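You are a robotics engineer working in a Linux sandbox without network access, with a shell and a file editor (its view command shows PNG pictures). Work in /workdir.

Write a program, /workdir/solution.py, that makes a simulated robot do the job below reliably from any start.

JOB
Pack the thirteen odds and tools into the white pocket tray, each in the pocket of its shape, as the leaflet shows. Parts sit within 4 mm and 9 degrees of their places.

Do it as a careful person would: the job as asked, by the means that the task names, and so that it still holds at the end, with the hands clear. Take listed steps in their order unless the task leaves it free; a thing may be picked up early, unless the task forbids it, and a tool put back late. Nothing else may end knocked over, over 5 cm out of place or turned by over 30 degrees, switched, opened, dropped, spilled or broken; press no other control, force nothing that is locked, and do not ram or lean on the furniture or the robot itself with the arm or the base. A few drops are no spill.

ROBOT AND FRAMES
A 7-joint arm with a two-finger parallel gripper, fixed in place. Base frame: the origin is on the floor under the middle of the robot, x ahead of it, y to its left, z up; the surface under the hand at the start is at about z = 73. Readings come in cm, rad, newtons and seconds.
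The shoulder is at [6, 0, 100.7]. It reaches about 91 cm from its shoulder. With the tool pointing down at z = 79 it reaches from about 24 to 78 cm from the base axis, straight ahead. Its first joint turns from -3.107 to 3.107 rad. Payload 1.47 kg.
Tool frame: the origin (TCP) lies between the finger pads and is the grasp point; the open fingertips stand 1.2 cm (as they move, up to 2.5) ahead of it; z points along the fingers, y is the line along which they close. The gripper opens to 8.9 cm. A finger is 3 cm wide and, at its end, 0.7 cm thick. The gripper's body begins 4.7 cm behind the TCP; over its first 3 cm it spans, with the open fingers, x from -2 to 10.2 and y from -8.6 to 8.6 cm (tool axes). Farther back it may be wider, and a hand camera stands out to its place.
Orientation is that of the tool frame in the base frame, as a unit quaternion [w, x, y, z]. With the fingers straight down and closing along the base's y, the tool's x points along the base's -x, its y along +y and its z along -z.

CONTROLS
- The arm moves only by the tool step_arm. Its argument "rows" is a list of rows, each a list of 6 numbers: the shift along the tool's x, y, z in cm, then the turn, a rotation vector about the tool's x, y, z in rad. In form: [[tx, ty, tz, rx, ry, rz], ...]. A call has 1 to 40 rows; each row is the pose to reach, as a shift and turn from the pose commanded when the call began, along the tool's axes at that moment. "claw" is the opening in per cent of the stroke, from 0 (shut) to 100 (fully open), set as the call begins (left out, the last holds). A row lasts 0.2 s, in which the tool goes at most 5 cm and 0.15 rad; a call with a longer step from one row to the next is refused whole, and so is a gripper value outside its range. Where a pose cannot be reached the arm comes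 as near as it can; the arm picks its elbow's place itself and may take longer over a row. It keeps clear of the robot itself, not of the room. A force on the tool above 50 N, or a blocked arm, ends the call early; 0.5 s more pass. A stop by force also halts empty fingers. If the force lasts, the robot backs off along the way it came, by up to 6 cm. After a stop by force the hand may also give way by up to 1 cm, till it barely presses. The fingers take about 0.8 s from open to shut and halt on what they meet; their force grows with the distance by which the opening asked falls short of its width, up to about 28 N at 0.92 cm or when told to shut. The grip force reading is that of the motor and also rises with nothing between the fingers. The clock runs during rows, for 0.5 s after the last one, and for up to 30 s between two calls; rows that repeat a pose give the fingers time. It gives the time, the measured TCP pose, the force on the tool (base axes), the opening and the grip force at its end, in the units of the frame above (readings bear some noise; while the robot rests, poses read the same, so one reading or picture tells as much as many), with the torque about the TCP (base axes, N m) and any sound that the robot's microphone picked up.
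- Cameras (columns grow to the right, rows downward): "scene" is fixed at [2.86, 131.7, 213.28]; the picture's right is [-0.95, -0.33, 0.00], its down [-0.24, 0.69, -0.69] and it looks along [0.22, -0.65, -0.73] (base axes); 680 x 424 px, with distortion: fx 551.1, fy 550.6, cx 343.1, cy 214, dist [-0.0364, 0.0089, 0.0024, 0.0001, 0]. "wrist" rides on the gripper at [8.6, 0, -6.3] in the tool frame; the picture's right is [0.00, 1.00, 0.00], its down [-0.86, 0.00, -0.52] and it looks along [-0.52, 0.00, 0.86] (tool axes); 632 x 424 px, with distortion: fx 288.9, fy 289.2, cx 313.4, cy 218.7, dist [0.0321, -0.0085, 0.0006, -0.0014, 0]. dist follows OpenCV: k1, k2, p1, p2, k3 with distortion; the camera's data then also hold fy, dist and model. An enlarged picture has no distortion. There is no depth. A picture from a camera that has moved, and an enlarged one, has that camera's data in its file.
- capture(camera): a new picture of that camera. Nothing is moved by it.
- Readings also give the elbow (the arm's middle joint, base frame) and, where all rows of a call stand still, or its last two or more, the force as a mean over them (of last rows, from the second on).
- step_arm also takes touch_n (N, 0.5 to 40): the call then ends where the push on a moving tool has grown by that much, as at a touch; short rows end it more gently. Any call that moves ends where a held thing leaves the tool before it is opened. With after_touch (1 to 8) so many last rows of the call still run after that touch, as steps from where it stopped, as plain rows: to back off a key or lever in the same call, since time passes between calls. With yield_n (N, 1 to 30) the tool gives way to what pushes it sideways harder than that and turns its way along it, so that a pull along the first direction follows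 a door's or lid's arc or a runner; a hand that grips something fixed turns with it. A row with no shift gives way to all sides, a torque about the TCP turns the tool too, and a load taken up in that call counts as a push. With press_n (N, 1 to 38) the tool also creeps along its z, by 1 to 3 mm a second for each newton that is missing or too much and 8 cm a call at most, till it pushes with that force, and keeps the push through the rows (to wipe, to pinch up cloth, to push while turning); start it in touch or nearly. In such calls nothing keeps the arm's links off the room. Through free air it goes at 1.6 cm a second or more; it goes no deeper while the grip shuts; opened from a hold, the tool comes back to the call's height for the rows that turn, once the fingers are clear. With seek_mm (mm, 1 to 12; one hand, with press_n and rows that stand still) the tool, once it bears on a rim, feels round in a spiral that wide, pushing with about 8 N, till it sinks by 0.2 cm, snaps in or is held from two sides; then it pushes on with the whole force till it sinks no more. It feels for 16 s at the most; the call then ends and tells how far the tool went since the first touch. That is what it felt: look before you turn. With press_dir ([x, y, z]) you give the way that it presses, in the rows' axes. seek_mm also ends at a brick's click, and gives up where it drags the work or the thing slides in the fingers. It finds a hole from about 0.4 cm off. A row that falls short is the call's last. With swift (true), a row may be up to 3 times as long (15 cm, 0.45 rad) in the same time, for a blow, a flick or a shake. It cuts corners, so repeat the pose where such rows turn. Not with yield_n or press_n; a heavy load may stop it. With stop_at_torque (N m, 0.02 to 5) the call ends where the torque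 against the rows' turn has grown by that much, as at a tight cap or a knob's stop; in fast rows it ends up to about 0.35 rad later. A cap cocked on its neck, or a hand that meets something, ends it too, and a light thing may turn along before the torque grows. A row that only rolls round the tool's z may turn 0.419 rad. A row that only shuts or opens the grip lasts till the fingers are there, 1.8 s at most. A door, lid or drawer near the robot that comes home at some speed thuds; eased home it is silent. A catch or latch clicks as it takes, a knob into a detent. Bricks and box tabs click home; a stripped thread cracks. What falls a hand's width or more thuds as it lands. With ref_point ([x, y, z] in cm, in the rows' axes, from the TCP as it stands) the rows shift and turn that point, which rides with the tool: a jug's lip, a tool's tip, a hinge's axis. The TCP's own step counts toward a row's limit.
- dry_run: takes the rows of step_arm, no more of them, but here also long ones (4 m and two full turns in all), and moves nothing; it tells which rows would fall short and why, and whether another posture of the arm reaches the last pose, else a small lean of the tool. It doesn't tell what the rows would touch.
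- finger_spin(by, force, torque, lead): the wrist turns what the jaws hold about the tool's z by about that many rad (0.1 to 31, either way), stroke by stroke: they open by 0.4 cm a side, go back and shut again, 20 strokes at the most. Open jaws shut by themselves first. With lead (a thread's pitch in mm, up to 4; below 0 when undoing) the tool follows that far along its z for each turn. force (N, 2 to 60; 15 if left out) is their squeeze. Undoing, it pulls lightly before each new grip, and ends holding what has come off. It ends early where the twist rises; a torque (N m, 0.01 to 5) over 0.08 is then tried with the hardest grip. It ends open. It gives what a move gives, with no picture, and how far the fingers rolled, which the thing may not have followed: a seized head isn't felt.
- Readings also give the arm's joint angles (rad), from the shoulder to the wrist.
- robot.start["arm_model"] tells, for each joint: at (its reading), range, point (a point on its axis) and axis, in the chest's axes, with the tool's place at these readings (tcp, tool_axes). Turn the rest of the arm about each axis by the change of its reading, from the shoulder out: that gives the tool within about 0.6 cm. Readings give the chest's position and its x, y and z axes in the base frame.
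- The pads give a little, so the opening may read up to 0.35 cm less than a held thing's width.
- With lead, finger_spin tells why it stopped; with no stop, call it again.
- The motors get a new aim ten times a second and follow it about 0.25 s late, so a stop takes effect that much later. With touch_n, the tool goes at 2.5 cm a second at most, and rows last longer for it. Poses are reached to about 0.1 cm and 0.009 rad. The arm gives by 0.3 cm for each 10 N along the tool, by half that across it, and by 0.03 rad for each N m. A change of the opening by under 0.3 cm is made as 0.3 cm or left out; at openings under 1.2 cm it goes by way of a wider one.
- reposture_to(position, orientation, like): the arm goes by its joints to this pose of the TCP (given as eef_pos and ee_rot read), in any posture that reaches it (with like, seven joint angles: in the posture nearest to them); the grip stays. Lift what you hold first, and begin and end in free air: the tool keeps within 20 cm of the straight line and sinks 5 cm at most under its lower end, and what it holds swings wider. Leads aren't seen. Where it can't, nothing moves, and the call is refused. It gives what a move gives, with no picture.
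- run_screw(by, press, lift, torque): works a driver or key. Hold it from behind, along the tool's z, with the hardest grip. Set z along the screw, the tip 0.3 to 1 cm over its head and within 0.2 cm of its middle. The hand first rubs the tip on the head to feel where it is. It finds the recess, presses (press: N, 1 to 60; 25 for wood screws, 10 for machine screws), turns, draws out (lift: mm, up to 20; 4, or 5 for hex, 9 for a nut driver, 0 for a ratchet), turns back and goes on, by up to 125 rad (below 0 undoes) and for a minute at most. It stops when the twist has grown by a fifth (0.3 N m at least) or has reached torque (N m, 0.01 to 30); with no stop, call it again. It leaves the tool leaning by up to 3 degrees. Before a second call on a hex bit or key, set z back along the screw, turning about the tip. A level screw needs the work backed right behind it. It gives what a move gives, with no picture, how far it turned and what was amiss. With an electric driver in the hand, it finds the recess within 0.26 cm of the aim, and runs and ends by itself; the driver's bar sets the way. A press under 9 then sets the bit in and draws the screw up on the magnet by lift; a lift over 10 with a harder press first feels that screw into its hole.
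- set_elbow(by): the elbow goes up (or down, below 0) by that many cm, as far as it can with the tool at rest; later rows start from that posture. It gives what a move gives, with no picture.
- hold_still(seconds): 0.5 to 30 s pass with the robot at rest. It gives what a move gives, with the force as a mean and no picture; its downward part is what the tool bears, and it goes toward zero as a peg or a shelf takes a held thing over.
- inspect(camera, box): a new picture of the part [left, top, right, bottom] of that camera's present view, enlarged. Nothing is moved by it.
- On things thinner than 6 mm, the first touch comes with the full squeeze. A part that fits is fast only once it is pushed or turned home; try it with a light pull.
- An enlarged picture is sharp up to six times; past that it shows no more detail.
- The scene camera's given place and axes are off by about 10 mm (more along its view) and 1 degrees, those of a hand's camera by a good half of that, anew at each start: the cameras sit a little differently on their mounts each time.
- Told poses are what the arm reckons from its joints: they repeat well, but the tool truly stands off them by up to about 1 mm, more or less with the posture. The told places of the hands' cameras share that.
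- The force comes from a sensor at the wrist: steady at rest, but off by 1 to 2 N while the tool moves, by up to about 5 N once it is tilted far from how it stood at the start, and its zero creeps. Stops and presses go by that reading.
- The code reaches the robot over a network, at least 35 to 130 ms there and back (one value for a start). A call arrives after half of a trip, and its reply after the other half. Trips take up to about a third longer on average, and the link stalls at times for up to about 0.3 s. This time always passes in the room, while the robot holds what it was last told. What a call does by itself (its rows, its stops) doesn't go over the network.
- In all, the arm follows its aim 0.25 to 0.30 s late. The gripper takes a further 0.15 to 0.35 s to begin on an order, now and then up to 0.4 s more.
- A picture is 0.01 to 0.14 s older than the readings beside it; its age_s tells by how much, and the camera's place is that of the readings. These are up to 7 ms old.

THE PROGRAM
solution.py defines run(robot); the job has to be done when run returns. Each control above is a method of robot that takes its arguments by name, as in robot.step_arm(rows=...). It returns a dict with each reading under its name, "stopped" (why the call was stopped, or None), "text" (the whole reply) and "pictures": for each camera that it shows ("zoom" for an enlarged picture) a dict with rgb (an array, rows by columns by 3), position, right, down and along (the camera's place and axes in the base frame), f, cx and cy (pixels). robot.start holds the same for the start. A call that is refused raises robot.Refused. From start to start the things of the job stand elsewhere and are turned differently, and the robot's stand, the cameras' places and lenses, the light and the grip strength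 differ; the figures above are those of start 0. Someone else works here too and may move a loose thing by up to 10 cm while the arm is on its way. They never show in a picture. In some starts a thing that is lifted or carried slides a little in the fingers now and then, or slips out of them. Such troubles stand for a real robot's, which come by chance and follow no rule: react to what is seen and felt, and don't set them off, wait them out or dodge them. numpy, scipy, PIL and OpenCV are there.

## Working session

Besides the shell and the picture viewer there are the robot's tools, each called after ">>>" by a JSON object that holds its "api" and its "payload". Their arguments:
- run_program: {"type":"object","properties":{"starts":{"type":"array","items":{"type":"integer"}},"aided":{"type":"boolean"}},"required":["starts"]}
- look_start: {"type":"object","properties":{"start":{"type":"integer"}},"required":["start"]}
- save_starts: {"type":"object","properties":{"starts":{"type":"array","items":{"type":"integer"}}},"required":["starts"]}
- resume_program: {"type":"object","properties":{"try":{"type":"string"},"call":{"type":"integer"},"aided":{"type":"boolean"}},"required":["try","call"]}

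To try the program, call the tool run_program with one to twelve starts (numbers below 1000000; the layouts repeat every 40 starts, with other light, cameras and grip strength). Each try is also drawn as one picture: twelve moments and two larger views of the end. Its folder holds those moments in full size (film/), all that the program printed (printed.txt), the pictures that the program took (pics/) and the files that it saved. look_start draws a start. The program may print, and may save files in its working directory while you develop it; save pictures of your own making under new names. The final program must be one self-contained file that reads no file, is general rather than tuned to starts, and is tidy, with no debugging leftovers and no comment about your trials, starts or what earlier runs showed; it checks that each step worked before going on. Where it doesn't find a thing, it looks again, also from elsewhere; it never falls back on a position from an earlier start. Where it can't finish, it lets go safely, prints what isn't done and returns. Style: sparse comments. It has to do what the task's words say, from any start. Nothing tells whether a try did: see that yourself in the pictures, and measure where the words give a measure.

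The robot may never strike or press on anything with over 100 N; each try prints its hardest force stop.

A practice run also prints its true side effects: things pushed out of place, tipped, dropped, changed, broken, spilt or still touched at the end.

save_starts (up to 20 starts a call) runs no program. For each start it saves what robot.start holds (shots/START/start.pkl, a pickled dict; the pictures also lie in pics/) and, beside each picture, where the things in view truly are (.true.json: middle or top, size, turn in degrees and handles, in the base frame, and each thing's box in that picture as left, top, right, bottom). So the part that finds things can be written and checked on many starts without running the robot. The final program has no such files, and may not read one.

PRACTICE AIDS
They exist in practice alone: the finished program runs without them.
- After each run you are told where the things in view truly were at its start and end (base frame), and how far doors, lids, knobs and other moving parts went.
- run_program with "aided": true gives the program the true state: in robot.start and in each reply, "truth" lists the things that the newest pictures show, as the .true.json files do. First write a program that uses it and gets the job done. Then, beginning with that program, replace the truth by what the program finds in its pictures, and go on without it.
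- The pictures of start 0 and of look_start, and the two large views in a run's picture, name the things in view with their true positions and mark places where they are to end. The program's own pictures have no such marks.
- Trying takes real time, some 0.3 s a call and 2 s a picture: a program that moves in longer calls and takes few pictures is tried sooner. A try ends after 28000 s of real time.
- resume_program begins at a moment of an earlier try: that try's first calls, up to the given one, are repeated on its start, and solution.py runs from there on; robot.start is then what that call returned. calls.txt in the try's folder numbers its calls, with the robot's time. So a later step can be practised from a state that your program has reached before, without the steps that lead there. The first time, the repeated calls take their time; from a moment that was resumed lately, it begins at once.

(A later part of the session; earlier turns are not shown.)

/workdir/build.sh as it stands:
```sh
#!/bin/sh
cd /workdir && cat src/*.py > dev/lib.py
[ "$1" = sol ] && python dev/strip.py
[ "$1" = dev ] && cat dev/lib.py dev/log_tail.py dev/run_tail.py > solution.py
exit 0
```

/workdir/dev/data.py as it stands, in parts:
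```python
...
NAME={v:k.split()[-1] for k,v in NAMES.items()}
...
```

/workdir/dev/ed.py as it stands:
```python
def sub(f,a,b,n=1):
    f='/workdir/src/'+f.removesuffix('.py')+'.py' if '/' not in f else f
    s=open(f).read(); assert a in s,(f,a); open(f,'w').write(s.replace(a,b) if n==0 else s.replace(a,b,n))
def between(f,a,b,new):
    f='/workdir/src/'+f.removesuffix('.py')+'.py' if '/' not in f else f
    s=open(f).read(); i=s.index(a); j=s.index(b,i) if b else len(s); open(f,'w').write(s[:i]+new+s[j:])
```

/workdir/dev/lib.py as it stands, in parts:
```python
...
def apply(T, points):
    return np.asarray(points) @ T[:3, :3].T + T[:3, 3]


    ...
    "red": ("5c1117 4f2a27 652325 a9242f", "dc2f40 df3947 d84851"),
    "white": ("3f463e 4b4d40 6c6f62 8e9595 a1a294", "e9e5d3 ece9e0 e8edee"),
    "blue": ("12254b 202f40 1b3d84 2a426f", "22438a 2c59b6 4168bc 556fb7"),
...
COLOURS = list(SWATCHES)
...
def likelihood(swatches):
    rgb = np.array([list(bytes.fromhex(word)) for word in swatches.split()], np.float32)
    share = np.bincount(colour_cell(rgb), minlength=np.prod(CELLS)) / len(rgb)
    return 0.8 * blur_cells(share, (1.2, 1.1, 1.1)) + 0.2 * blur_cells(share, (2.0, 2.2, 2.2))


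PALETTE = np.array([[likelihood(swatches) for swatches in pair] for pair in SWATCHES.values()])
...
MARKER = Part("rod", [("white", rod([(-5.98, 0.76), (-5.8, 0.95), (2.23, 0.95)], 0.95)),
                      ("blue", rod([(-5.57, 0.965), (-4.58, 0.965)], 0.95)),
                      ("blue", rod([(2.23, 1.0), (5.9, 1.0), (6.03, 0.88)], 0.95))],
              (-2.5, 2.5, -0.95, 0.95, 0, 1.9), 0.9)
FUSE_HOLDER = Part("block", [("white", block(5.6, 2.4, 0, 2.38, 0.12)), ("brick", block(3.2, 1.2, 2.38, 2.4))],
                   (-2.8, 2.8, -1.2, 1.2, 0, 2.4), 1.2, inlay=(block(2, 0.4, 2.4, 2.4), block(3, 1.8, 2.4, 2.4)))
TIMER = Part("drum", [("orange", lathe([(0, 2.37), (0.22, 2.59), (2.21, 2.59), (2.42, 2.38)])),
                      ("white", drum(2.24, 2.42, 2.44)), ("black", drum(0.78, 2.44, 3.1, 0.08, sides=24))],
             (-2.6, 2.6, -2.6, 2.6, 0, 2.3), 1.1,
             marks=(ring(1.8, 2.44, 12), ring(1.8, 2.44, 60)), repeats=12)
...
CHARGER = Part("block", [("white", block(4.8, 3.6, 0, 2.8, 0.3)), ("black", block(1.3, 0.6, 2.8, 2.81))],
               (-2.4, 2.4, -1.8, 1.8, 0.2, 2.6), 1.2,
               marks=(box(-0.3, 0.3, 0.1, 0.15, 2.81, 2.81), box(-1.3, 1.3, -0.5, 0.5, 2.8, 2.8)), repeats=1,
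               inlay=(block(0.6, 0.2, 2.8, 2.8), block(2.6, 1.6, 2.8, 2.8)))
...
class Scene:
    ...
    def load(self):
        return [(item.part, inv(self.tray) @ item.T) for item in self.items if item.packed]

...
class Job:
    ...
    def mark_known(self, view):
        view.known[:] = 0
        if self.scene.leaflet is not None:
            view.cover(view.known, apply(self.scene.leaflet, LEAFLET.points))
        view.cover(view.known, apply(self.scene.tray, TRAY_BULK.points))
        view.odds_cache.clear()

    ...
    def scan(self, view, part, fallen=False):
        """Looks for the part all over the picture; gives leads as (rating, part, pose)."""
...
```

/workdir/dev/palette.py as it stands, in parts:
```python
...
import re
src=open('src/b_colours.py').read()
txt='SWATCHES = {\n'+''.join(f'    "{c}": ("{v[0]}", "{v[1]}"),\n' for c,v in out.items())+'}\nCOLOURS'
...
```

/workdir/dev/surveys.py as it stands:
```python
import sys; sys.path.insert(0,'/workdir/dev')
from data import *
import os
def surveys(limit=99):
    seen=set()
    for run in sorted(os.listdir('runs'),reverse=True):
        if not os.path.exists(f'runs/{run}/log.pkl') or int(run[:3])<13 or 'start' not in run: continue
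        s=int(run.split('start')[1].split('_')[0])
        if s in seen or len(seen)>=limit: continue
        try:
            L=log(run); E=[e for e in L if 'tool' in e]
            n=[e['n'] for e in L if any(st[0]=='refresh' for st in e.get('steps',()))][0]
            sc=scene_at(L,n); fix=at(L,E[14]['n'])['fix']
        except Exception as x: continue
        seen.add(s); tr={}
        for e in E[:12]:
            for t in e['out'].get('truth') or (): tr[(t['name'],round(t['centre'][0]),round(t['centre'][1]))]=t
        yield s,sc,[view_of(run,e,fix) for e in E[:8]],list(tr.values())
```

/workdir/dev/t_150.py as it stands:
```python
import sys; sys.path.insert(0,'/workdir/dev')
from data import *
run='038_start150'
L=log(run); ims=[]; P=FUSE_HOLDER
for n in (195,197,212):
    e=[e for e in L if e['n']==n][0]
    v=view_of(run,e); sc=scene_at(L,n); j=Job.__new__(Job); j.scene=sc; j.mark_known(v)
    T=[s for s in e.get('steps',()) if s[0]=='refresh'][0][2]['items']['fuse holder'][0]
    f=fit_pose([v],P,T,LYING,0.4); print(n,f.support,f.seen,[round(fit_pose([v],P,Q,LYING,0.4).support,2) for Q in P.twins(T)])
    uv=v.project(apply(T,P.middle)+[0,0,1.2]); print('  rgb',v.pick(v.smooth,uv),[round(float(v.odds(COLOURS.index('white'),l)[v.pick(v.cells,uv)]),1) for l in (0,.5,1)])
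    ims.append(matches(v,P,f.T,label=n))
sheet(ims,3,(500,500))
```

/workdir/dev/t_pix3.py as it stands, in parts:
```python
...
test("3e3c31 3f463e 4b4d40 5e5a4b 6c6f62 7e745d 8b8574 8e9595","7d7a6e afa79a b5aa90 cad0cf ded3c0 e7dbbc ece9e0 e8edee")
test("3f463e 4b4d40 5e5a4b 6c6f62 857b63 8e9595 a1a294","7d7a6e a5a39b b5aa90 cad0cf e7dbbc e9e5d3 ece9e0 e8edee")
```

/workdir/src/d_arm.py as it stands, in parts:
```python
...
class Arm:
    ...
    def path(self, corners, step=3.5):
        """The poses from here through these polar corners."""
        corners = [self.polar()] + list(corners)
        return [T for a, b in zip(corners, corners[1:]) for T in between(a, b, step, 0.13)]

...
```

```bash
cd /workdir && cat > dev/t_white.py <<'EOF'
from surveys import *
import lib
new=sys.argv[1]=='new'
if new: lib.PALETTE[COLOURS.index('white')]=[likelihood("3f463e 4b4d40 5e5a4b 6c6f62 857b63 8e9595 a1a294"),likelihood("7d7a6e a5a39b b5aa90 cad0cf e7dbbc e9e5d3 ece9e0 e8edee")]
R={}
for s,sc,views,tr in surveys():
    if s==143: continue
    j=Job.__new__(Job); j.scene=sc; true={it.part:it.T for it in sc.items}
    for it in sc.items: it.T=None
    for v in views: j.mark_known(v)
    for P in (FUSE_HOLDER,CHARGER,TIMER,MARKER):
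        if true[P] is None: continue
        leads=[l for v in views for l in j.scan(v,P)]
        ok=lambda T: np.linalg.norm(apply(T,P.middle)-apply(true[P],P.middle))<1
        R[s,NAME[P]]=(max([r for r,_,T in leads if ok(T)],default=0),max([r for r,_,T in leads if not ok(T)],default=0))
pickle.dump(R,open(f'/tmp/white_{sys.argv[1]}.pkl','wb'))
EOF
(OMP_NUM_THREADS=1 python dev/t_white.py old & OMP_NUM_THREADS=1 python dev/t_white.py new; wait); python - <<'EOF'
import pickle,numpy as np
A,B=(pickle.load(open(f'/tmp/white_{k}.pkl','rb')) for k in ('old','new'))
for nm in ('holder','charger','timer','marker'):
    for R in (A,B):
        v=np.array([(*R[k],k[0]) for k in R if k[1]==nm]); m=v[:,0]-v[:,1]; o=np.argsort(m)[:5]
        print(nm,len(v),'true',np.percentile(v[:,0],(0,10,50)).round(2),'false',np.percentile(v[:,1],(50,90,100)).round(2),[tuple(v[i].round(2).tolist()) for i in o])
EOF
```

```text
holder 43 true [0.   0.82 0.89] false [0.08 0.14 0.75] [(0.0, 0.75, 91.0), (0.77, 0.27, 29.0), (0.75, 0.15, 0.0), (0.85, 0.2, 30.0), (0.74, 0.07, 150.0)]
holder 43 true [0.   0.83 0.9 ] false [0.12 0.22 0.77] [(0.0, 0.77, 91.0), (0.83, 0.27, 29.0), (0.76, 0.17, 0.0), (0.9, 0.24, 20.0), (0.88, 0.21, 117.0)]
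charger 43 true [0.   0.77 0.85] false [0.3  0.4  0.48] [(0.0, 0.44, 91.0), (0.76, 0.4, 117.0), (0.84, 0.48, 118.0), (0.83, 0.41, 26.0), (0.81, 0.37, 28.0)]
charger 43 true [0.   0.77 0.85] false [0.33 0.44 0.57] [(0.0, 0.42, 91.0), (0.76, 0.57, 117.0), (0.75, 0.51, 20.0), (0.84, 0.48, 102.0), (0.74, 0.36, 17.0)]
timer 43 true [0.   0.55 0.62] false [0.05 0.07 0.32] [(0.0, 0.32, 91.0), (0.4, 0.05, 20.0), (0.46, 0.04, 150.0), (0.54, 0.08, 39.0), (0.54, 0.06, 28.0)]
timer 43 true [0.   0.56 0.63] false [0.05 0.08 0.32] [(0.0, 0.32, 91.0), (0.4, 0.04, 20.0), (0.47, 0.05, 150.0), (0.54, 0.08, 39.0), (0.55, 0.04, 28.0)]
marker 43 true [0.   0.82 0.85] false [0.3  0.46 0.65] [(0.0, 0.51, 91.0), (0.92, 0.65, 130.0), (0.85, 0.55, 26.0), (0.83, 0.46, 132.0), (0.87, 0.49, 15.0)]
marker 43 true [0.   0.82 0.85] false [0.3  0.46 0.65] [(0.0, 0.46, 91.0), (0.91, 0.65, 130.0), (0.85, 0.55, 26.0), (0.86, 0.49, 15.0), (0.83, 0.45, 132.0)]
```

```bash
cd /workdir && python - <<'EOF'
import sys; sys.path.insert(0,'dev')
from ed import *
sub('b_colours','''    "white": ("3f463e 4b4d40 6c6f62 8e9595 a1a294", "e9e5d3 ece9e0 e8edee"),''','''    "white": ("3f463e 4b4d40 5e5a4b 6c6f62 857b63 8e9595 a1a294",
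              "7d7a6e a5a39b b5aa90 cad0cf e7dbbc e9e5d3 ece9e0 e8edee"),''')
EOF
./build.sh; python dev/t_150.py; cat dev/mk.py dev/x_drop.py dev/run_tail.py
```

```text
195 0.9094788688765073 272 [0.91, 0.94, 0.91, 0.68]
  rgb [231.205 219.487 188.383] [-1.2, -0.3, 0.2]
197 0.8073824928917855 289 [0.81, 0.84, 0.81, 0.62]
  rgb [181.372 170.614 144.602] [-1.5, -1.1, -0.8]
212 0.8232136622825345 288 [0.82, 0.85, 0.83, 0.63]
  rgb [171.536 161.436 136.857] [-1.4, -1.0, -0.7]
import sys
s=''.join(open(f'/workdir/dev/{n}.py').read() for n in('lib','log_tail','run_tail'))
open('/workdir/solution.py','w').write(s.replace('#HOOKS',open(f'/workdir/dev/{sys.argv[1]}.py').read()+'\n'+'\n'.join(sys.argv[2:])+'\n\n'))


def hooks(job):
    rng = np.random.default_rng(int(abs(job.arm.joints[0]) * 1e4) + SEED)
    done, deliver = set(), job.deliver

    def dropping(item, move):
        arm, scene = job.arm, job.scene
        if not move.home or item.name in done or (ONLY and item.name not in ONLY):
            return deliver(item, move)
        done.add(item.name)
        goal = job.above(scene.target(move) @ inv(job.grip), move.width, scene.table + TRAY_TOP + 2)
        poses = arm.path(job.route(goal, arm.opening))
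        way = np.array([np.linalg.norm((T - arm.aim)[:2, 3]) for T in poses])
        u = rng.uniform()
        if u < EARLY:
            n = rng.integers(1, max(2, (way < 4).sum() + 1))
        elif u < 0.85:
            n = min((way < rng.uniform(5, 20)).sum(), len(poses) - 1)
        else:
            n = int(len(poses) * rng.uniform(0.6, 0.95))
        arm.follow(poses[:max(n - 1, 1)], settle=0)
        if arm.stopped:
            return False
        arm.follow((poses[max(n - 1, 1):] + poses[-1:] * 3)[:3], move.width + 1.0, settle=0)
        arm.slipped_at = arm.tool
        trace('DROP', item.name, apply(arm.tool @ job.grip, item.part.middle).round(1))
        return False
    job.deliver = dropping


SEED, ONLY, EARLY = 0, (), 0.35


_trace = []


def trace(*a):
    _trace.append(' '.join(str(x) for x in (_spy.n, *a)))
    if LOG:
        LOG[-1].setdefault('trace', []).append(a)


def _state(job):
    s = job.scene
    return dict(tray=s.tray, leaflet=s.leaflet, items={i.name: (i.T, i.packed) for i in s.items},
                held=job.held and (job.held.name, job.grip))


def _wrap(name):
    f = getattr(Job, name)

    def g(self, *a, **k):
        before = _state(self)
        e = LOG[-1] if LOG else {}
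        out = f(self, *a, **k)
        if name == 'take':
            e = LOG[-1]
        e.setdefault('steps', []).append((name, [getattr(x, 'name', None) for x in a], before, _state(self)))
        return out
    setattr(Job, name, g)


for _n in ('sight_held', 'seated', 'refresh', 'take'):
    _wrap(_n)


def hooks(job):
    pass


#HOOKS
def run(robot):
    global _spy
    import time
    np.set_printoptions(suppress=True, linewidth=200, legacy='1.25')
    _spy = _Spy(robot)
    try:
        job = Job(_spy)
        hooks(job)
        job.run()
    finally:
        _dump()
        open('trace.txt', 'w').write('\n'.join(_trace) + '\n')
        print('cpu', round(time.process_time()), 'calls', _spy.n)
```

```bash
cd /workdir && ./build.sh && grep -h DROP runs/038_start1{30,50}/trace.txt; python dev/mk.py x_drop "SEED, ONLY, EARLY = 5, ('fuse holder','charger','buzzer'), 0.2"; grep -n "STEPS = " -A16 src/b_parts.py | cut -c1-110
```

```text
121 DROP fuse holder [48.  12.7 78.4]
195 DROP buzzer [31.  35.8 80. ]
302 DROP charger [ 8.6 48.8 78.6]
402 DROP battery [31.4 55.  79.6]
493 DROP first capacitor [31.4 45.1 79.3]
157 DROP fuse holder [60.3 -0.  78.3]
601 DROP buzzer [46.4 28.2 80.3]
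707 DROP charger [35.8 40.  82.9]
856 DROP battery [38.5 29.6 83.8]
931 DROP first capacitor [59.6 25.8 83.5]
116:STEPS = [("screwdriver", SCREWDRIVER, -5.96, -8.2, 0), ("brush", BRUSH, 7, -4, 0), ("marker", MARKER, -7.5
117-         ("fuse holder", FUSE_HOLDER, 9.5, -8.2, 0), ("timer", TIMER, -10.8, 1.2, 0), ("buzzer", BUZZER, -
118-         ("charger", CHARGER, 4, 1.2, 0), ("transformer", TRANSFORMER, 11.2, 1.2, 0), ("bottle", BOTTLE, -
119-         ("battery", BATTERY, -5.2, 7.4, PI / 2), ("first capacitor", CAPACITOR, 0, 7.4, 0),
120-         ("second capacitor", CAPACITOR, 5.2, 7.4, 0), ("motor", MOTOR, 11.2, 7.4, 0)]
```

```bash
cd /workdir && python dev/mk.py x_drop "SEED, ONLY, EARLY = 5, ('fuse holder','charger','buzzer','battery','first capacitor'), 0.2" && grep -n PATIENCE solution.py
```

```text
1434:PATIENCE = 2400
2019:            if item.packed or vain_hunts == 2 or self.arm.clock > PATIENCE:
2073:            if all(item.packed for item in items) or self.arm.clock > PATIENCE:
```

>>> {"api": "run_program", "payload": {"starts": [143,150], "aided": true}}

```text
start 143: the program ran to its end; ended at 673 s after 526 calls; force stops 0; side effects: none; picture: runs/039_start143/film.png
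truly, at the start (base frame, cm): white pocket tray middle [52.8, 26.0, 74.1], turned -44.0 degrees; green screwdriver middle [30.3, 37.3, 74.2], turned 49.0 degrees; short red brush middle [79.5, 16.9, 73.9], turned 112.0 degrees; blue marker middle [42.2, 51.8, 74.0], turned 24.0 degrees; porcelain fuse holder middle [74.3, 4.8, 74.2], turned 35.0 degrees; orange timer middle [64.2, 1.6, 74.5], turned 84.0 degrees; round black buzzer middle [65.3, -11.8, 74.0], turned -166.0 degrees; white phone charger middle [16.9, 44.2, 74.4], turned 5.0 degrees; yellow transformer middle [70.1, 13.7, 74.8], turned 108.0 degrees; dark red scent bottle middle [62.9, 37.5, 76.4], turned 115.0 degrees; teal block battery middle [44.6, 8.8, 75.4], turned -144.0 degrees; tall blue capacitor middle [19.9, 35.1, 75.1], turned 5.0 degrees; tall blue capacitor middle [73.8, -3.8, 75.1], turned -109.0 degrees; round silver motor middle [31.5, 21.9, 75.6], turned -150.0 degrees; stub aerial middle [13.8, 52.0, 76.5], turned -45.0 degrees; brass thumb nut middle [3.2, 54.1, 73.7], turned -45.0 degrees
truly, at the end (base frame, cm): white pocket tray middle [52.8, 26.0, 74.1], turned -44.0 degrees; green screwdriver middle [42.8, 24.3, 75.1], turned -45.0 degrees; short red brush middle [55.0, 18.5, 75.3], turned -43.0 degrees; blue marker middle [44.7, 28.4, 75.3], turned -44.0 degrees; porcelain fuse holder middle [53.9, 13.5, 75.2], turned -44.0 degrees; orange timer middle [46.0, 34.4, 75.6], turned 76.0 degrees; round black buzzer middle [51.3, 29.4, 75.2], turned -158.0 degrees; white phone charger middle [56.6, 24.2, 75.4], turned -44.0 degrees; yellow transformer middle [61.7, 19.1, 75.7], turned 136.0 degrees; dark red scent bottle middle [50.1, 39.1, 77.0], turned 136.0 degrees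; teal block battery middle [54.3, 34.9, 76.0], turned 45.0 degrees; tall blue capacitor middle [58.0, 31.4, 75.7], turned -44.0 degrees; tall blue capacitor middle [61.7, 27.9, 75.7], turned -45.0 degrees; round silver motor middle [66.0, 23.6, 76.2], turned -150.0 degrees; leaflet middle [75.7, 49.3, 86.3], turned -54.0 degrees; stub aerial middle [13.8, 52.0, 76.5], turned -45.0 degrees
cpu 70 calls 526

start 150: the program ran to its end; ended at 907 s after 706 calls; force stops 0; side effects: none; picture: runs/039_start150/film.png
truly, at the start (base frame, cm): white pocket tray middle [48.1, 25.1, 74.1], turned -43.0 degrees; green screwdriver middle [34.5, 53.3, 74.2], turned 52.0 degrees; short red brush middle [77.2, 20.8, 73.9], turned 179.0 degrees; blue marker middle [30.6, 16.2, 74.0], turned -29.0 degrees; porcelain fuse holder middle [71.3, -3.2, 74.2], turned 130.0 degrees; orange timer middle [66.4, 14.4, 74.5], turned 28.0 degrees; round black buzzer middle [40.2, 9.4, 74.0], turned -76.0 degrees; white phone charger middle [14.3, 47.8, 74.4], turned -13.0 degrees; yellow transformer middle [66.9, 28.2, 74.8], turned 50.0 degrees; dark red scent bottle middle [40.7, 46.3, 76.4], turned -167.0 degrees; teal block battery middle [27.6, 39.2, 75.4], turned -148.0 degrees; tall blue capacitor middle [63.5, 33.1, 75.1], turned -178.0 degrees; tall blue capacitor middle [72.0, 11.3, 75.1], turned -135.0 degrees; round silver motor middle [17.3, 38.0, 75.6], turned -59.0 degrees
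truly, at the end (base frame, cm): white pocket tray middle [48.2, 25.3, 74.1], turned -44.0 degrees; green screwdriver middle [38.1, 23.6, 75.1], turned -44.0 degrees; short red brush middle [50.5, 17.6, 75.3], turned -44.0 degrees; blue marker middle [40.0, 27.6, 75.3], turned -44.0 degrees; porcelain fuse holder middle [49.5, 12.8, 75.2], turned 136.0 degrees; orange timer middle [41.4, 33.8, 75.6], turned 45.0 degrees; round black buzzer middle [46.5, 28.5, 75.2], turned -75.0 degrees; white phone charger middle [52.0, 23.4, 75.4], turned -42.0 degrees; yellow transformer middle [57.2, 18.4, 75.7], turned -44.0 degrees; dark red scent bottle middle [45.5, 38.3, 77.0], turned 136.0 degrees; teal block battery middle [49.7, 34.2, 76.0], turned 46.0 degrees; tall blue capacitor middle [57.2, 26.9, 75.7], turned 134.0 degrees; tall blue capacitor middle [53.5, 30.6, 75.7], turned 136.0 degrees; round silver motor middle [61.4, 22.8, 76.2], turned -57.0 degrees; leaflet middle [65.4, 51.4, 86.3], turned -45.0 degrees
cpu 84 calls 706
```

```bash
cd /workdir && python dev/judge.py 039; grep -h "DROP\|calibrated\|BROKE\|no move\|drag" runs/039_*/trace.txt | cut -c1-140; cat dev/ends.py; head -c 400 dev/ends.txt
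```

```text
039_start143 ALL IN (0.27) order ok {'slipped': 5, 'lowered': 16} cpu 70 calls 526
039_start150 ['marker 0.1cm 0deg tilt 6'] order ok {'slipped': 6, 'slid': 3, 'lowered': 23, 'tray lost': 3, 'short': 1} cpu 84 calls 706
26 calibrated [1.03 0.21 0.38] [52.77 25.97 72.94] [0.04 0.07 0.1  0.04 0.07 0.02 0.1  0.08 0.08 0.07 0.08 0.08]
111 DROP fuse holder [55.3 13.2 80. ]
190 DROP buzzer [63.2  7.6 79.9]
240 DROP charger [49.8 31.3 80.3]
356 DROP battery [50.3 18.3 81.4]
420 DROP first capacitor [24.9 35.9 81. ]
26 calibrated [ 0.36 -0.07 -0.73] [48.1  25.01 72.95] [0.04 0.04 0.05 0.09 0.06 0.06 0.03 0.03 0.04 0.02 0.05 0.04]
135 DROP fuse holder [60.3 -0.4 78.4]
357 DROP buzzer [46.4 28.2 78.1]
381 DROP charger [35.8 40.1 80.2]
491 DROP battery [38.8 29.4 81.4]
577 DROP first capacitor [59.1 26.2 79.4]
import sys; sys.path.insert(0,'/workdir/dev')
from data import *
Z=[75.1,75.3,75.3,75.2,75.6,75.2,75.4,75.7,77.0,76.0,75.7,75.7,76.2]
for line in open('/workdir/dev/ends.txt'):
    s,rest=line.split(' ',1); rows=np.array([[float(v) for v in r.split()] for r in rest.split('|')])
    T=pose((*rows[0,:2],73),(0,0,np.radians(rows[0,3]))); P=rows[1:]
    if apply(inv(T),P[10,:3])[0]>2.6: P[[10,11]]=P[[11,10]]
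    D=[];A=[]
    for (name,part,x,y,turn),p,z in zip(STEPS,P,Z):
        l=apply(inv(T),p[:3]); D.append((np.linalg.norm([l[0]-x,l[1]-y,p[2]-z]),name))
        n=part.repeats or part.turns
        A.append((abs(np.degrees(wrap(np.radians(p[3]-rows[0,3])-turn,2*PI/n))) if n else 0,name))
    print(s,'worst %.2f cm (%s)'%max(D),'worst %.0f deg (%s)'%max(A))
204 52.6 34.4 74.1 -44|42.8 32.6 75.1 -42|54.9 26.8 75.3 -44|44.6 36.8 75.3 -43|53.9 21.9 75.2 136|45.7 42.8 75.6 -14|51.0 37.7 75.2 -50|56.3 32.6 75.4 -44|61.6 27.6 75.7 -44|49.8 47.4 77.0 -44|53.9 43.4 76.0 46|61.5 36.2 75.7 135|57.8 39.9 75.7 -43|65.9 32.1 76.2 118
205 52.1 26.1 74.1 -48|42.1 25.1 75.1 -47|54.0 18.1 75.4 -47|44.1 29.0 75.3 -48|52.5 13.6 75.2 132|45.7 34.9 75.6 72|50.7 29.6 75.2
```

```bash
cd /workdir && grep -v "line up\|held\|in hand\|gripped\|^[0-9]* down" runs/039_start150/trace.txt | cut -c1-150 | sed -n 14,150p
```

```text
26 found timer 0.49 [66.3 14.3 74.5] [0. 0. 1.]
26 aerial 0.41 [ 6.6 52.  72.9]
50 found battery 0.34 [27.6 39.2 75.3] [0. 0. 1.]
52 move screwdriver True 4.0 (0, 0) [ 1.09 57.2  76.32  0.   -0.   -0.18] [ 0.71 39.14 77.19 -0.   -0.   -1.46]
55 sight screwdriver (0.81, 0.83, 0.99, array([ 0.02, -0.03, -0.  ]))
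55 sight motor (0.38, 0.72, 0.89, array([-0.03, -0.26, -0.02]))
55 roll [0.5 0.5 0.5 0.4 0.3 0.3 0.3 0.3 0.4 0.5 0.6 0.6 0.6]
57 sight screwdriver (0.74, 0.76, 0.97, array([0.05, 0.04, 0.04]))
68 lowered -0.02 False to seat 0.61 [-0.05 -0.03]
74 seated screwdriver 0.75 [-0.17 -0.03  0.06]
76 move brush True 4.6 (0, 0) [ 0.29 72.91 76.5  -0.08 -0.24 -0.31] [ 0.35 48.24 78.04  0.22  0.11  2.04]
79 sight brush (0.68, 0.74, 1.0, array([-0.21,  0.04,  0.01]))
81 sight brush (0.56, 0.69, 1.0, array([-0.02, -0.01,  0.07]))
92 lowered -0.03 False to seat 0.04 [0.09 0.01]
98 seated brush 0.63 [0.   0.08 0.08]
100 move marker True 5.9 (0, 0) [ 0.58 29.46 76.39  0.    0.    2.06] [ 0.68 43.52 77.59  0.    0.    1.71]
103 sight marker (0.89, 0.92, 1.0, array([-0.07, -0.08, -0.09]))
105 sight marker (0.85, 0.92, 1.0, array([ 0.05, -0.01,  0.  ]))
116 lowered 0.02 False to seat 0.19 [ 0.04 -0.01]
122 seated marker 0.92 [-0.1  -0.13  0.01]
124 move fuse holder True 4.2 (0, 0) [-0.05 65.67 76.92  0.   -0.    2.32] [ 0.28 45.24 77.93  0.    0.    2.11]
127 sight fuse holder (0.84, 0.95, 1.0, array([-0.11,  0.09,  0.02]))
129 sight fuse holder (0.82, 0.94, 1.0, array([ 0.  , -0.02,  0.02]))
135 DROP fuse holder [60.3 -0.4 78.4]
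135 slipped fuse holder
141 found fuse holder 0.86 [67.3 -1.6 74.2] [-0. -0. -1.]
142 move fuse holder False 5.7 (0, 0) [-0.01 60.41 75.85 -0.75 -0.7  -0.82] [ 0.05 59.2  77.06  0.54  0.02 -1.54]
145 sight fuse holder (0.81, 0.96, 1.0, array([-0.04, -0.02, -0.  ]))
146 ends [(-0.99, 0.0), (0.01, 0.05), (0.99, 0.0), (-0.01, 0.07)]
147 move fuse holder False 16.1 (0, 0.22) [-0.   62.13 75.99 -0.52  0.26  0.68] [ 0.09 57.55 75.75 -0.32 -0.98 -0.32]
150 sight fuse holder (0.7, 0.88, 1.0, array([ 0.05,  0.  , -0.03]))
151 move fuse holder False 2.4 (0, 0) [-0.03 61.31 75.82 -0.01  0.01 -0.8 ] [ 0.08 59.17 75.81 -0.    0.    0.  ]
154 sight fuse holder (0.74, 0.92, 1.0, array([0.01, 0.  , 0.04]))
165 lowered 0.18 True to seat -0.1 [0.08 0.08]
169 move fuse holder False 9.6 (0, 0) [ 0.11 59.29 75.91 -0.78  0.02 -1.6 ] [ 0.05 58.67 75.8   0.77 -0.22 -1.85]
172 sight fuse holder (0.47, 0.92, 1.0, array([-0.04,  0.03,  0.03]))
173 ends [(-0.01, 0.11), (-1.0, 0.0), (0.01, 0.04), (1.0, 0.0)]
174 move fuse holder False 6.5 (0, 0) [ 0.05 59.23 75.91  0.78  0.02  1.59] [ 0.06 57.98 75.77  0.54 -0.57 -2.39]
177 sight fuse holder (0.75, 0.94, 1.0, array([ 0.11, -0.07,  0.01]))
179 sight fuse holder (0.71, 0.89, 1.0, array([ 0.  , -0.03, -0.04]))
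186   slid 0.81 [ 0.3  -0.   -0.18] [-0.001  0.003  0.   ]
188 tray lost 0.39 136
190 lowered -0.0 False to seat 1.18 [ 0.03 -0.02]
194 move fuse holder True 3.1 (0, 0) [ 0.08 59.2  77.69  0.    0.   -2.41] [ 0.28 44.97 77.52 -0.    0.    0.53]
197 sight fuse holder (0.56, 0.98, 1.0, array([-0.27, -0.42,  1.26]))
198 ends [(-0.88, 0.04), (0.47, 0.01), (0.88, 0.0), (-0.47, 0.01)]
199 move fuse holder False 1.5 (0, 0) [ 0.07 58.9  75.49  0.    0.   -2.45] [ 0.08 59.17 75.48 -0.   -0.   -1.57]
201 sight fuse holder (0.52, 0.98, 1.0, array([ 0.01, -0.05,  0.04]))
203 sight fuse holder (0.78, 0.97, 1.0, array([0.  , 0.  , 0.01]))
214 lowered 0.13 True to seat -0.1 [ 0.08 -0.01]
218 move fuse holder False 9.3 (0, 0) [ 0.1  59.27 75.92 -0.78  0.02 -1.59] [ 0.05 58.66 75.87  0.76 -0.22 -1.85]
221 sight fuse holder (0.47, 0.91, 1.0, array([-0.03, -0.  ,  0.05]))
222 ends [(0.0, 0.1), (-1.0, 0.0), (-0.0, 0.04), (1.0, 0.01)]
223 move fuse holder False 6.5 (0, 0) [ 0.05 59.23 75.89  0.78  0.03  1.6 ] [ 0.06 57.98 75.76  0.54 -0.57 -2.38]
226 sight fuse holder (0.74, 0.92, 1.0, array([ 0.1 , -0.03,  0.02]))
228 sight fuse holder (0.7, 0.88, 1.0, array([-0.01, -0.05, -0.04]))
235   slid 0.88 [ 0.38  0.   -0.05] [ 0.001 -0.    -0.   ]
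237 tray lost 0.35 135
239 lowered -0.05 False to seat 1.38 [0.   0.01]
243 move fuse holder True 3.1 (0, 0) [ 0.08 59.18 77.85  0.    0.   -2.4 ] [ 0.28 44.96 77.52  0.   -0.    0.52]
246 sight fuse holder (0.56, 0.98, 1.0, array([-0.27, -0.16,  1.11]))
247 ends [(-0.88, 0.04), (0.48, 0.01), (0.88, 0.01), (-0.48, 0.0)]
248 move fuse holder False 1.5 (0, 0) [ 0.07 58.91 75.49  0.    0.   -2.44] [ 0.08 59.17 75.48 -0.01 -0.   -1.57]
250 sight fuse holder (0.51, 0.98, 1.0, array([-0.01, -0.04,  0.02]))
252 sight fuse holder (0.79, 0.98, 1.0, array([-0.01,  0.  ,  0.03]))
263 lowered 0.31 True to seat -0.1 [-0.02  0.03]
267 move fuse holder False 8.6 (0, 0) [ 0.1  59.18 75.99 -0.78  0.02 -1.6 ] [ 0.05 58.69 75.75  0.76 -0.22 -1.85]
270 sight fuse holder (0.47, 0.92, 1.0, array([-0.02,  0.01, -0.01]))
271 ends [(-0.0, 0.11), (-1.0, 0.0), (0.0, 0.04), (1.0, 0.01)]
272 move fuse holder False 6.5 (0, 0) [ 0.05 59.14 75.94  0.78  0.02  1.59] [ 0.06 57.98 75.76  0.54 -0.57 -2.39]
275 sight fuse holder (0.73, 0.91, 1.0, array([ 0.05, -0.09, -0.  ]))
277 sight fuse holder (0.71, 0.89, 1.0, array([ 0.01, -0.01, -0.05]))
283 slipped fuse holder
289 found fuse holder 0.71 [65.5  1.1 74.1] [ 0. -0.  1.]
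290 move fuse holder True 3.0 (0, 0) [ 0.02 59.53 76.51 -0.   -0.    1.49] [ 0.28 45.13 77.52  0.   -0.    0.53]
293 sight fuse holder (0.9, 0.94, 1.0, array([ 0.01, -0.07, -0.01]))
294 ends [(0.87, 0.42), (-0.5, 0.25), (-0.87, 0.28), (0.5, 0.01)]
295 move fuse holder True 2.7 (0, 0) [ 0.02 59.57 76.54  0.    0.    1.49] [ 0.28 45.13 77.52 -0.    0.    0.53]
297 sight fuse holder (0.88, 0.94, 1.0, array([-0.  ,  0.05, -0.03]))
299 sight fuse holder (0.88, 0.94, 1.0, array([-0.01, -0.03, -0.02]))
310 lowered 0.17 False to seat -0.1 [0.05 0.04]
316 seated fuse holder 0.78 [ 0.07  0.03 -0.02]
318 move timer True 2.7 (0, 0) [ 0.23 62.02 76.7   0.02 -0.   -0.23] [ 0.76 48.33 77.64  0.    0.   -0.47]
321 sight timer (0.72, 0.77, 1.0, array([0.05, 0.07, 0.01]))
323 move timer True 2.6 (0, 0) [ 0.23 62.05 76.63  0.   -0.   -0.27] [ 0.76 48.35 77.64 -0.   -0.   -0.47]
325 sight timer (0.73, 0.79, 1.0, array([0.02, 0.02, 0.03]))
327 sight timer (0.72, 0.84, 1.0, array([-0.03, -0.01, -0.04]))
338 lowered 0.2 False to seat -0.1 [ 0.01 -0.  ]
344 seated timer 0.79 [ 0.01 -0.02  0.03]
346 move buzzer True 2.7 (0, 0) [ 0.26 35.71 76.48  0.01  0.    0.01] [ 0.61 49.25 77.78 -0.   -0.   -0.32]
349 sight buzzer (0.8, 0.86, 1.0, array([-0.44,  0.19,  0.04]))
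351 sight buzzer (0.68, 0.78, 1.0, array([-0.03,  0.02,  0.01]))
357 DROP buzzer [46.4 28.2 78.1]
357 slipped buzzer
363 seated buzzer 0.69 [-0.01 -0.04  0.04]
364 ends [(0.78, 0.52), (-0.78, 0.35)]
366 move charger True 4.3 (0, 0) [ 1.4  48.48 76.82  0.    0.   -1.62] [ 0.47 51.3  77.82  0.    0.   -1.23]
369 sight charger (0.73, 0.86, 1.0, array([-0.05, -0.01,  0.03]))
371 move charger True 4.2 (0, 0) [ 1.4  48.45 76.88 -0.   -0.   -1.62] [ 0.47 51.3  77.82  0.    0.   -1.23]
373 sight charger (0.82, 0.88, 1.0, array([ 0.02, -0.  , -0.01]))
375 sight charger (0.77, 0.89, 1.0, array([ 0.02, -0.02,  0.02]))
381 DROP charger [35.8 40.1 80.2]
381 slipped charger
387 found charger 0.75 [33.3 48.5 74.4] [-0. -0.  1.]
388 move charger True 2.8 (0, 0) [ 1.06 55.7  76.82 -0.    0.   -0.53] [ 0.47 51.36 77.82 -0.   -0.   -1.23]
391 sight charger (0.76, 0.86, 1.0, array([-0.01,  0.01,  0.04]))
391 sight motor (0.3, 0.67, 0.91, array([-0.11, -0.01, -0.05]))
392 ends [(0.87, 0.42), (-0.87, 0.14)]
393 move charger True 2.8 (0, 0) [ 1.06 55.68 76.88 -0.    0.   -0.53] [ 0.47 51.27 77.82 -0.   -0.    1.91]
395 sight charger (0.76, 0.85, 1.0, array([-0.  ,  0.02, -0.01]))
395 sight motor (0.28, 0.62, 0.9, array([-0.12, -0.01, -0.05]))
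397 sight charger (0.82, 0.91, 1.0, array([0.04, 0.  , 0.01]))
408 lowered 0.16 False to seat -0.1 [0.09 0.  ]
414 seated charger 0.8 [ 0.11 -0.07 -0.03]
416 move transformer True 3.6 (0, 0) [ 0.43 67.09 76.94 -0.    0.01  2.02] [ 0.34 54.24 77.78 -0.01  0.02  0.47]
419 sight transformer (0.72, 0.78, 1.0, array([ 0.02, -0.01, -0.  ]))
421 sight transformer (0.79, 0.83, 1.0, array([ 0.07, -0.03, -0.03]))
432 lowered 0.16 True to seat -0.08 [0.06 0.02]
438 seated transformer 0.87 [0.1  0.06 0.04]
440 move bottle True 2.1 (0, 0) [ 0.93 57.68 77.12 -0.   -0.    0.86] [ 0.77 54.57 77.82 -0.    0.02  0.04]
443 sight bottle (0.82, 0.84, 1.0, array([ 0.04, -0.01, -0.03]))
445 sight bottle (0.83, 0.85, 1.0, array([ 0.01, -0.02, -0.  ]))
456 lowered 1.32 True to seat -0.1 [ 0.   -0.02]
460 lowered 1.29 True to seat -0.1 [ 0.01 -0.05]
464 lowered 1.46 True to seat -0.1 [ 0.04 -0.  ]
468 lowered 0.02 False to seat -0.1 [-0.05  0.  ]
474 seated bottle 0.74 [ 0.   -0.01 -0.01]
476 move battery True 2.0 (0, 0) [ 1.07 44.56 77.1  -0.   -0.    1.06] [ 0.66 55.11 77.85 -0.01 -0.    1.72]
479 sight battery (0.59, 0.74, 1.0, array([ 0.15,  0.05, -0.05]))
481 move battery True 2.0 (0, 0) [ 1.06 44.68 77.05  0.    0.01  1.07] [ 0.66 55.09 77.85  0.01  0.   -1.42]
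483 sight battery (0.69, 0.78, 1.0, array([-0.01,  0.01, -0.04]))
485 sight battery (0.68, 0.79, 1.0, array([ 0.01, -0.  ,  0.03]))
485 sight motor (0.42, 0.74, 1.0, array([ 0.01, -0.  ,  0.  ]))
491 DROP battery [38.8 29.4 81.4]
491 slipped battery
509 found battery 0.65 [39.  31.7 77.2] [-0.1  0.8  0.6]
510 move battery False 5.2 (0, 0) [ 0.77 45.96 78.49 -0.1   0.25 -0.02] [ 1.07 45.69 76.25 -0.71  0.19 -1.83]
```

```bash
cd /workdir && grep -n "doubt\|ends_read" src/*.py | cut -c1-150; sed -n 1,60p src/b_parts.py; sed -n 1,60p src/e_plan.py; cat dev/t_ends.py; python - <<'EOF'
import pickle
L=pickle.load(open('/workdir/runs/039_start150/log.pkl','rb'))
for e in L:
    if 135<e['n']<300 and e['call']=='capture':
        for t in e['out'].get('truth') or ():
            if 'holder' in t['name']: print(e['n'],[round(x,1) for x in t['centre']],t['yaw'],t['tilt'],end=' | ')
print(t.keys())
EOF
```

```text
src/e_plan.py:89:        self.ends_read = True
src/e_plan.py:99:    def doubt(self):
src/e_plan.py:102:        self.ends_read = self.part.inlay is None
src/f_job.py:279:                    item.doubt()
src/f_job.py:288:        ends = not item.ends_read and any(part.top_shown(T, view.eye) > 0.4 for T in part.twins(item.T))
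src/f_job.py:295:            T, item.ends_read = read_ends(view, part, T), True
src/f_job.py:305:            item.doubt()
src/f_job.py:581:            item.doubt()


# ---------------------------------------------------------------- the parts

def block(length, width, z0, z1, bevel=0.0):
    return box(-length / 2, length / 2, -width / 2, width / 2, z0, z1, bevel)


def cut(points, z0, z1):
    return np.column_stack([points[:, :2], np.clip(points[:, 2], z0, z1)])


def drum(radius, z0, z1, chamfer=0.0, at=(0, 0), sides=32):
    top = [(z1 - chamfer, radius), (z1, radius - chamfer)] if chamfer else [(z1, radius)]
    return lathe([(z0, radius)] + top, at, sides)


def ring(radius, z, count, at=(0, 0), turn=0.0):
    a = np.arange(count) * 2 * PI / count + turn
    return np.column_stack([at[0] + radius * np.cos(a), at[1] + radius * np.sin(a), np.full(count, z)])


class Part(Shape):
    """Its frame lies in the middle of its underside, x along its length.

    kind: "rod" lies along x, "drum" stands along z, "block" has flat sides. body: the box that the fingers may take.
    marks: pairs of points that differ in colour, which tell how it is turned; they repeat so many times a turn.
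    inlay: where both ends have the same shape, points on the top's inlay and points beside it.
    """

    def __init__(self, kind, solids, body, depth, marks=None, repeats=0, inlay=None):
        super().__init__(solids)
        self.kind, self.depth, self.marks, self.repeats, self.inlay = kind, depth, marks, repeats, inlay
        self.body = np.array(body, float).reshape(3, 2)
        self.turns = {"drum": 0, "block": 2}[kind] if self.radius < 5 else 1
        self.axis = np.array({"rod": (1, 0, 0), "drum": UP, "block": (0, 0, 0)}[kind], float)
        points, normals, solid = self.skin(900)
        colour = self.colours[solid]
        share = np.sqrt(np.bincount(colour).astype(float) + 1e-9)
        keep = np.arange(len(points)) * 0.618034 % 1 < 260 / (share.sum() * share[colour])
        self.surface = points[keep], normals[keep], colour[keep]

    def resting(self, turn, place):
        """Its pose when turned so and set down on this place."""
        T = pose(turn=turn)
        return shifted(T, place - np.r_[apply(T, self.middle)[:2], apply(T, self.points)[:, 2].min()])

    def tumbles(self):
        """The ways that it can lie after a fall, as turns."""
        sides = ((PI / 2, 0, 0), (-PI / 2, 0, 0), (0, PI / 2, 0), (0, -PI / 2, 0), (PI, 0, 0))
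        return {0: sides[::4], 1: sides[:2] * (self.kind == "block"), 2: sides}[self.turns]

    def leanings(self):
        """The ways that it can lean on something."""
        return tuple(tuple(np.divide(turn, 2)) for turn in self.tumbles() if turn[0] != PI)

    def twins(self, T):
        """The poses that differ only by the inlay: turned over, and rolled if its section is square."""
        count = 4 if self.kind == "block" and np.ptp((self.high - self.low)[1:]) < 0.1 else 2
        return [T @ pose(self.middle, (2 * PI * k / count, 0, 0)) @ pose(-self.middle) for k in range(count)]


# ---------------------------------------------------------------- where things are, and how to take them

TILTS = (0, 0.25, 0.5, 0.78, 1.03, -0.25, -0.54, -0.79)
SKEWS = ((0, 0), (0, 0.22), (0, -0.22), (0.35, 0), (-0.35, 0), (0.7, 0), (-0.7, 0))
PAD_GAP = 0.2


@functools.lru_cache(None)
def hand_points(opening):
    """Points on the outside of the fingers, and with a margin those of the gripper, its camera and the wrist."""
    tip = tip_depth(opening)
    profile = ((0, 0), (0, 0.7), (1.3, 0), (1.3, 1.05), (2.5, 1.05), (3.6, 1.1),
               (4.4, 1.9), (5.3, 3.9), (6, 4.9), (7.5, 4.9))
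    points = [(x, side * (opening / 2 + out), tip - back)
              for back, out in profile for x in (-1.5, -0.5, 0.5, 1.5) for side in (1, -1)]
    points += itertools.product((-2.7, 2.7), (-4.5, -2.2, 0, 2.2, 4.5), (-4.5, -6.5))
    points += itertools.product((4.5, 6.2, 8, 9.5, 11), (-1.8, 0, 1.8), (-5.2, -9))
    return np.vstack([points] + [ring(5.2, z, 14) for z in (-9, -11.5, -14, -17, -20, -23)])


def strain(tool):
    """The reach that is left at this pose, how far the last joint is turned, and where the joint before it can be."""
    flange = tool[:3, 3] - 24.7 * tool[:3, 2]
    back = SHOULDER - flange
    local = back @ tool[:3, :3]
    span = np.hypot(np.hypot(*local[:2]) - 7.6, local[2])
    elbow = (0.55 * back + UP * np.sqrt(max(0, 32.4 ** 2 - span ** 2 / 4))) @ tool[:3, :3]
    return 64.9 - span, abs(heading(-elbow)), flange + np.outer((7.6, -7.6), tool[:3, :2] @ unit(elbow[:2]))


def posture_cost(tool):
    spare, twist, _ = strain(tool)
    spare = min(spare, strain(shifted(tool, 8 * UP))[0])
    camera = np.hypot(*(apply(tool, (10, 0, -7)) - SHOULDER)[:2])
    if spare < 0.6 or twist > 2.9:
        return np.inf
    return 0.5 * max(0, 4 - spare) + 3 * max(0, twist - 2.4) + 0.4 * max(0, 18 - camera)


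def closing_axes(part, up, tight):
    """Nearly level directions in the part's frame across which it can be gripped, each with its width."""
    size = np.r_[(part.body[:, 1] - part.body[:, 0])[:2], part.high[2] - part.low[2]]
    if part.kind == "block":
        axes = [(np.eye(3)[k], size[k]) for k in range(part.turns == 1, 3) if abs(up[k]) < 0.45]
    elif part.kind == "drum" and abs(up[2]) > 0.9:
        axes = [(axis, size[1]) for axis in ring(1, 0, 24)[:12:1 + tight]]
    else:
        side = unit(np.cross(part.axis, up))
        axes = [(apply(pose(turn=lean * part.axis), side), size[1]) for lean in (0, 0.22, -0.22)[:1 + 2 * part.turns]]
        axes += [(UP, size[2])] * bool(tight and abs(up[2]) < 0.45)
    return [(sign * axis, width) for axis, width in axes for sign in (1, -1)]


def seat_fingers(part, axes, width, floors, aside):
    """Where the fingers cover most of the part while their tips stay above both floors.

    axes: the tool's, in the part's frame. floors: up direction, least height, and the cost of going lower.
    aside: how far off the middle they have to be. Returns the tool's pose in the part's frame and what the hold costs.
import sys,os; sys.path.insert(0,'/workdir/dev')
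from pics import *
import lib
out=[]
lib.trace=lambda *a: out.append(a)
L=log('037_start211'); e=[e for e in L if 'tool' in e and e['n']>100][0]
sc=scene_at(L,[e['n'] for e in L if e['n']>100 and any(st[0]=='refresh' for st in e.get('steps',()))][0])
F=bycall('035_start211'); P=FUSE_HOLDER
def V(n):
    p=json.load(open(F[n][:-4]+'.json')); p['rgb']=cv2.imread(F[n])[:,:,::-1]
    return View(p,e['fix'])
for n in (136,181,226):
    v,z=V(n),V(n+1)
    c=z.on_level([z.size/2],74.2)[0]
    f=max(search(v,P,sc.table,c,6,[],UPRIGHT+P.tumbles()),key=lambda f:f.rating)
    T=fit_pose([z],P,f.T,LYING,0.15).T
    R=read_ends(z,P,T); print(n,T[2,:3].round(1),'->',R[2,:3].round(1),np.array(out[-1][1]).tolist())
141 [67.3, -1.6, 74.2] 132.0 90 | 145 [67.3, -1.6, 74.2] 132.0 90 | 150 [67.3, -1.6, 74.2] 132.0 90 | 154 [67.3, -1.6, 74.2] 132.0 90 | 158 [67.3, -1.6, 74.2] 133.0 90 | 161 [65.1, 4.6, 76.2] -176.0 89 | 163 [65.0, 4.5, 74.6] -176.0 89 | 172 [65.1, 4.6, 74.2] -176.0 90 | 177 [65.1, 4.6, 74.2] -176.0 90 | 179 [65.1, 4.6, 74.2] -176.0 90 | 183 [65.1, 4.6, 74.2] -176.0 90 | 186 [65.0, 4.7, 77.2] -43.0 176 | 188 [64.9, 4.4, 75.7] -43.0 176 | 197 [64.8, 4.1, 74.2] -46.0 180 | 201 [64.8, 4.1, 74.2] -46.0 180 | 203 [64.8, 4.1, 74.2] -46.0 180 | 207 [64.7, 4.1, 74.2] -46.0 180 | 210 [65.0, 4.5, 76.1] 4.0 180 | 212 [65.1, 4.5, 74.7] 4.0 180 | 232 [65.1, 4.5, 74.2] 4.0 180 | 235 [65.0, 4.6, 77.4] 137.0 90 | 237 [64.8, 4.4, 76.0] 137.0 90 | 246 [64.7, 4.4, 74.2] 134.0 90 | 250 [64.7, 4.4, 74.2] 134.0 90 | 252 [64.7, 4.4, 74.2] 134.0 90 | 256 [64.7, 4.4, 74.2] 134.0 90 | 259 [65.0, 4.6, 75.9] -176.0 90 | 261 [65.1, 4.5, 74.5] -175.0 90 | 270 [65.0, 4.5, 74.2] -176.0 90 | 275 [65.0, 4.5, 74.2] -176.0 90 | 277 [65.0, 4.5, 74.2] -176.0 90 | 281 [65.1, 4.6, 74.2] -176.0 90 | 289 [65.6, 1.2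, 74.2] 177.0 0 | 293 [65.6, 1.2, 74.2] 177.0 0 | 297 [65.6, 1.2, 74.2] 177.0 0 | 299 [65.6, 1.2, 74.2] 177.0 0 | dict_keys(['name', 'centre', 'size', 'yaw', 'tilt', 'foot_top_z'])
```

```bash
cd /workdir && sed -n 60,66p src/b_parts.py; sed -n 82,106p src/e_plan.py
```

```text
        return [T @ pose(self.middle, (2 * PI * k / count, 0, 0)) @ pose(-self.middle) for k in range(count)]

    def top_shown(self, T, eye):
        return unit(eye - apply(T, self.middle)) @ T[:3, 2]


SCREWDRIVER = Part("rod", [("green", rod([(-7.52, 0.9), (-7.25, 1.2), (-0.3, 1.2), (0.5, 0.7)], 1.2)),
    """One part of the job. T is its pose, None while it is lost; once it is known for sure, its outline will do."""

    def __init__(self, name, part, x, y, turn):
        self.name, self.part = name, part
        self.seat = pose((x, y, TRAY_TOP - part.depth), (0, 0, turn))
        self.T = self.last = None
        self.packed = self.marks_read = self.sure = False
        self.ends_read = True
        self.roll = self.times_rolled = 0
        self.false_leads, self.failed_picks = [], []

    def put(self, T, sure):
        if self.T is None or np.linalg.norm((T - self.T)[:3, 3]) > 1:
            self.marks_read = False
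        self.T = self.last = settle(self.part, T)
        self.sure = sure

    def doubt(self):
        """Forgets what only a close look can tell, as after a fall."""
        self.packed = self.marks_read = self.sure = False
        self.ends_read = self.part.inlay is None

    def seats(self):
        count = self.part.repeats if self.marks_read else self.part.turns or 24
        return [self.seat @ pose(turn=(0, 0, 2 * PI * k / count)) for k in range(count)]
```

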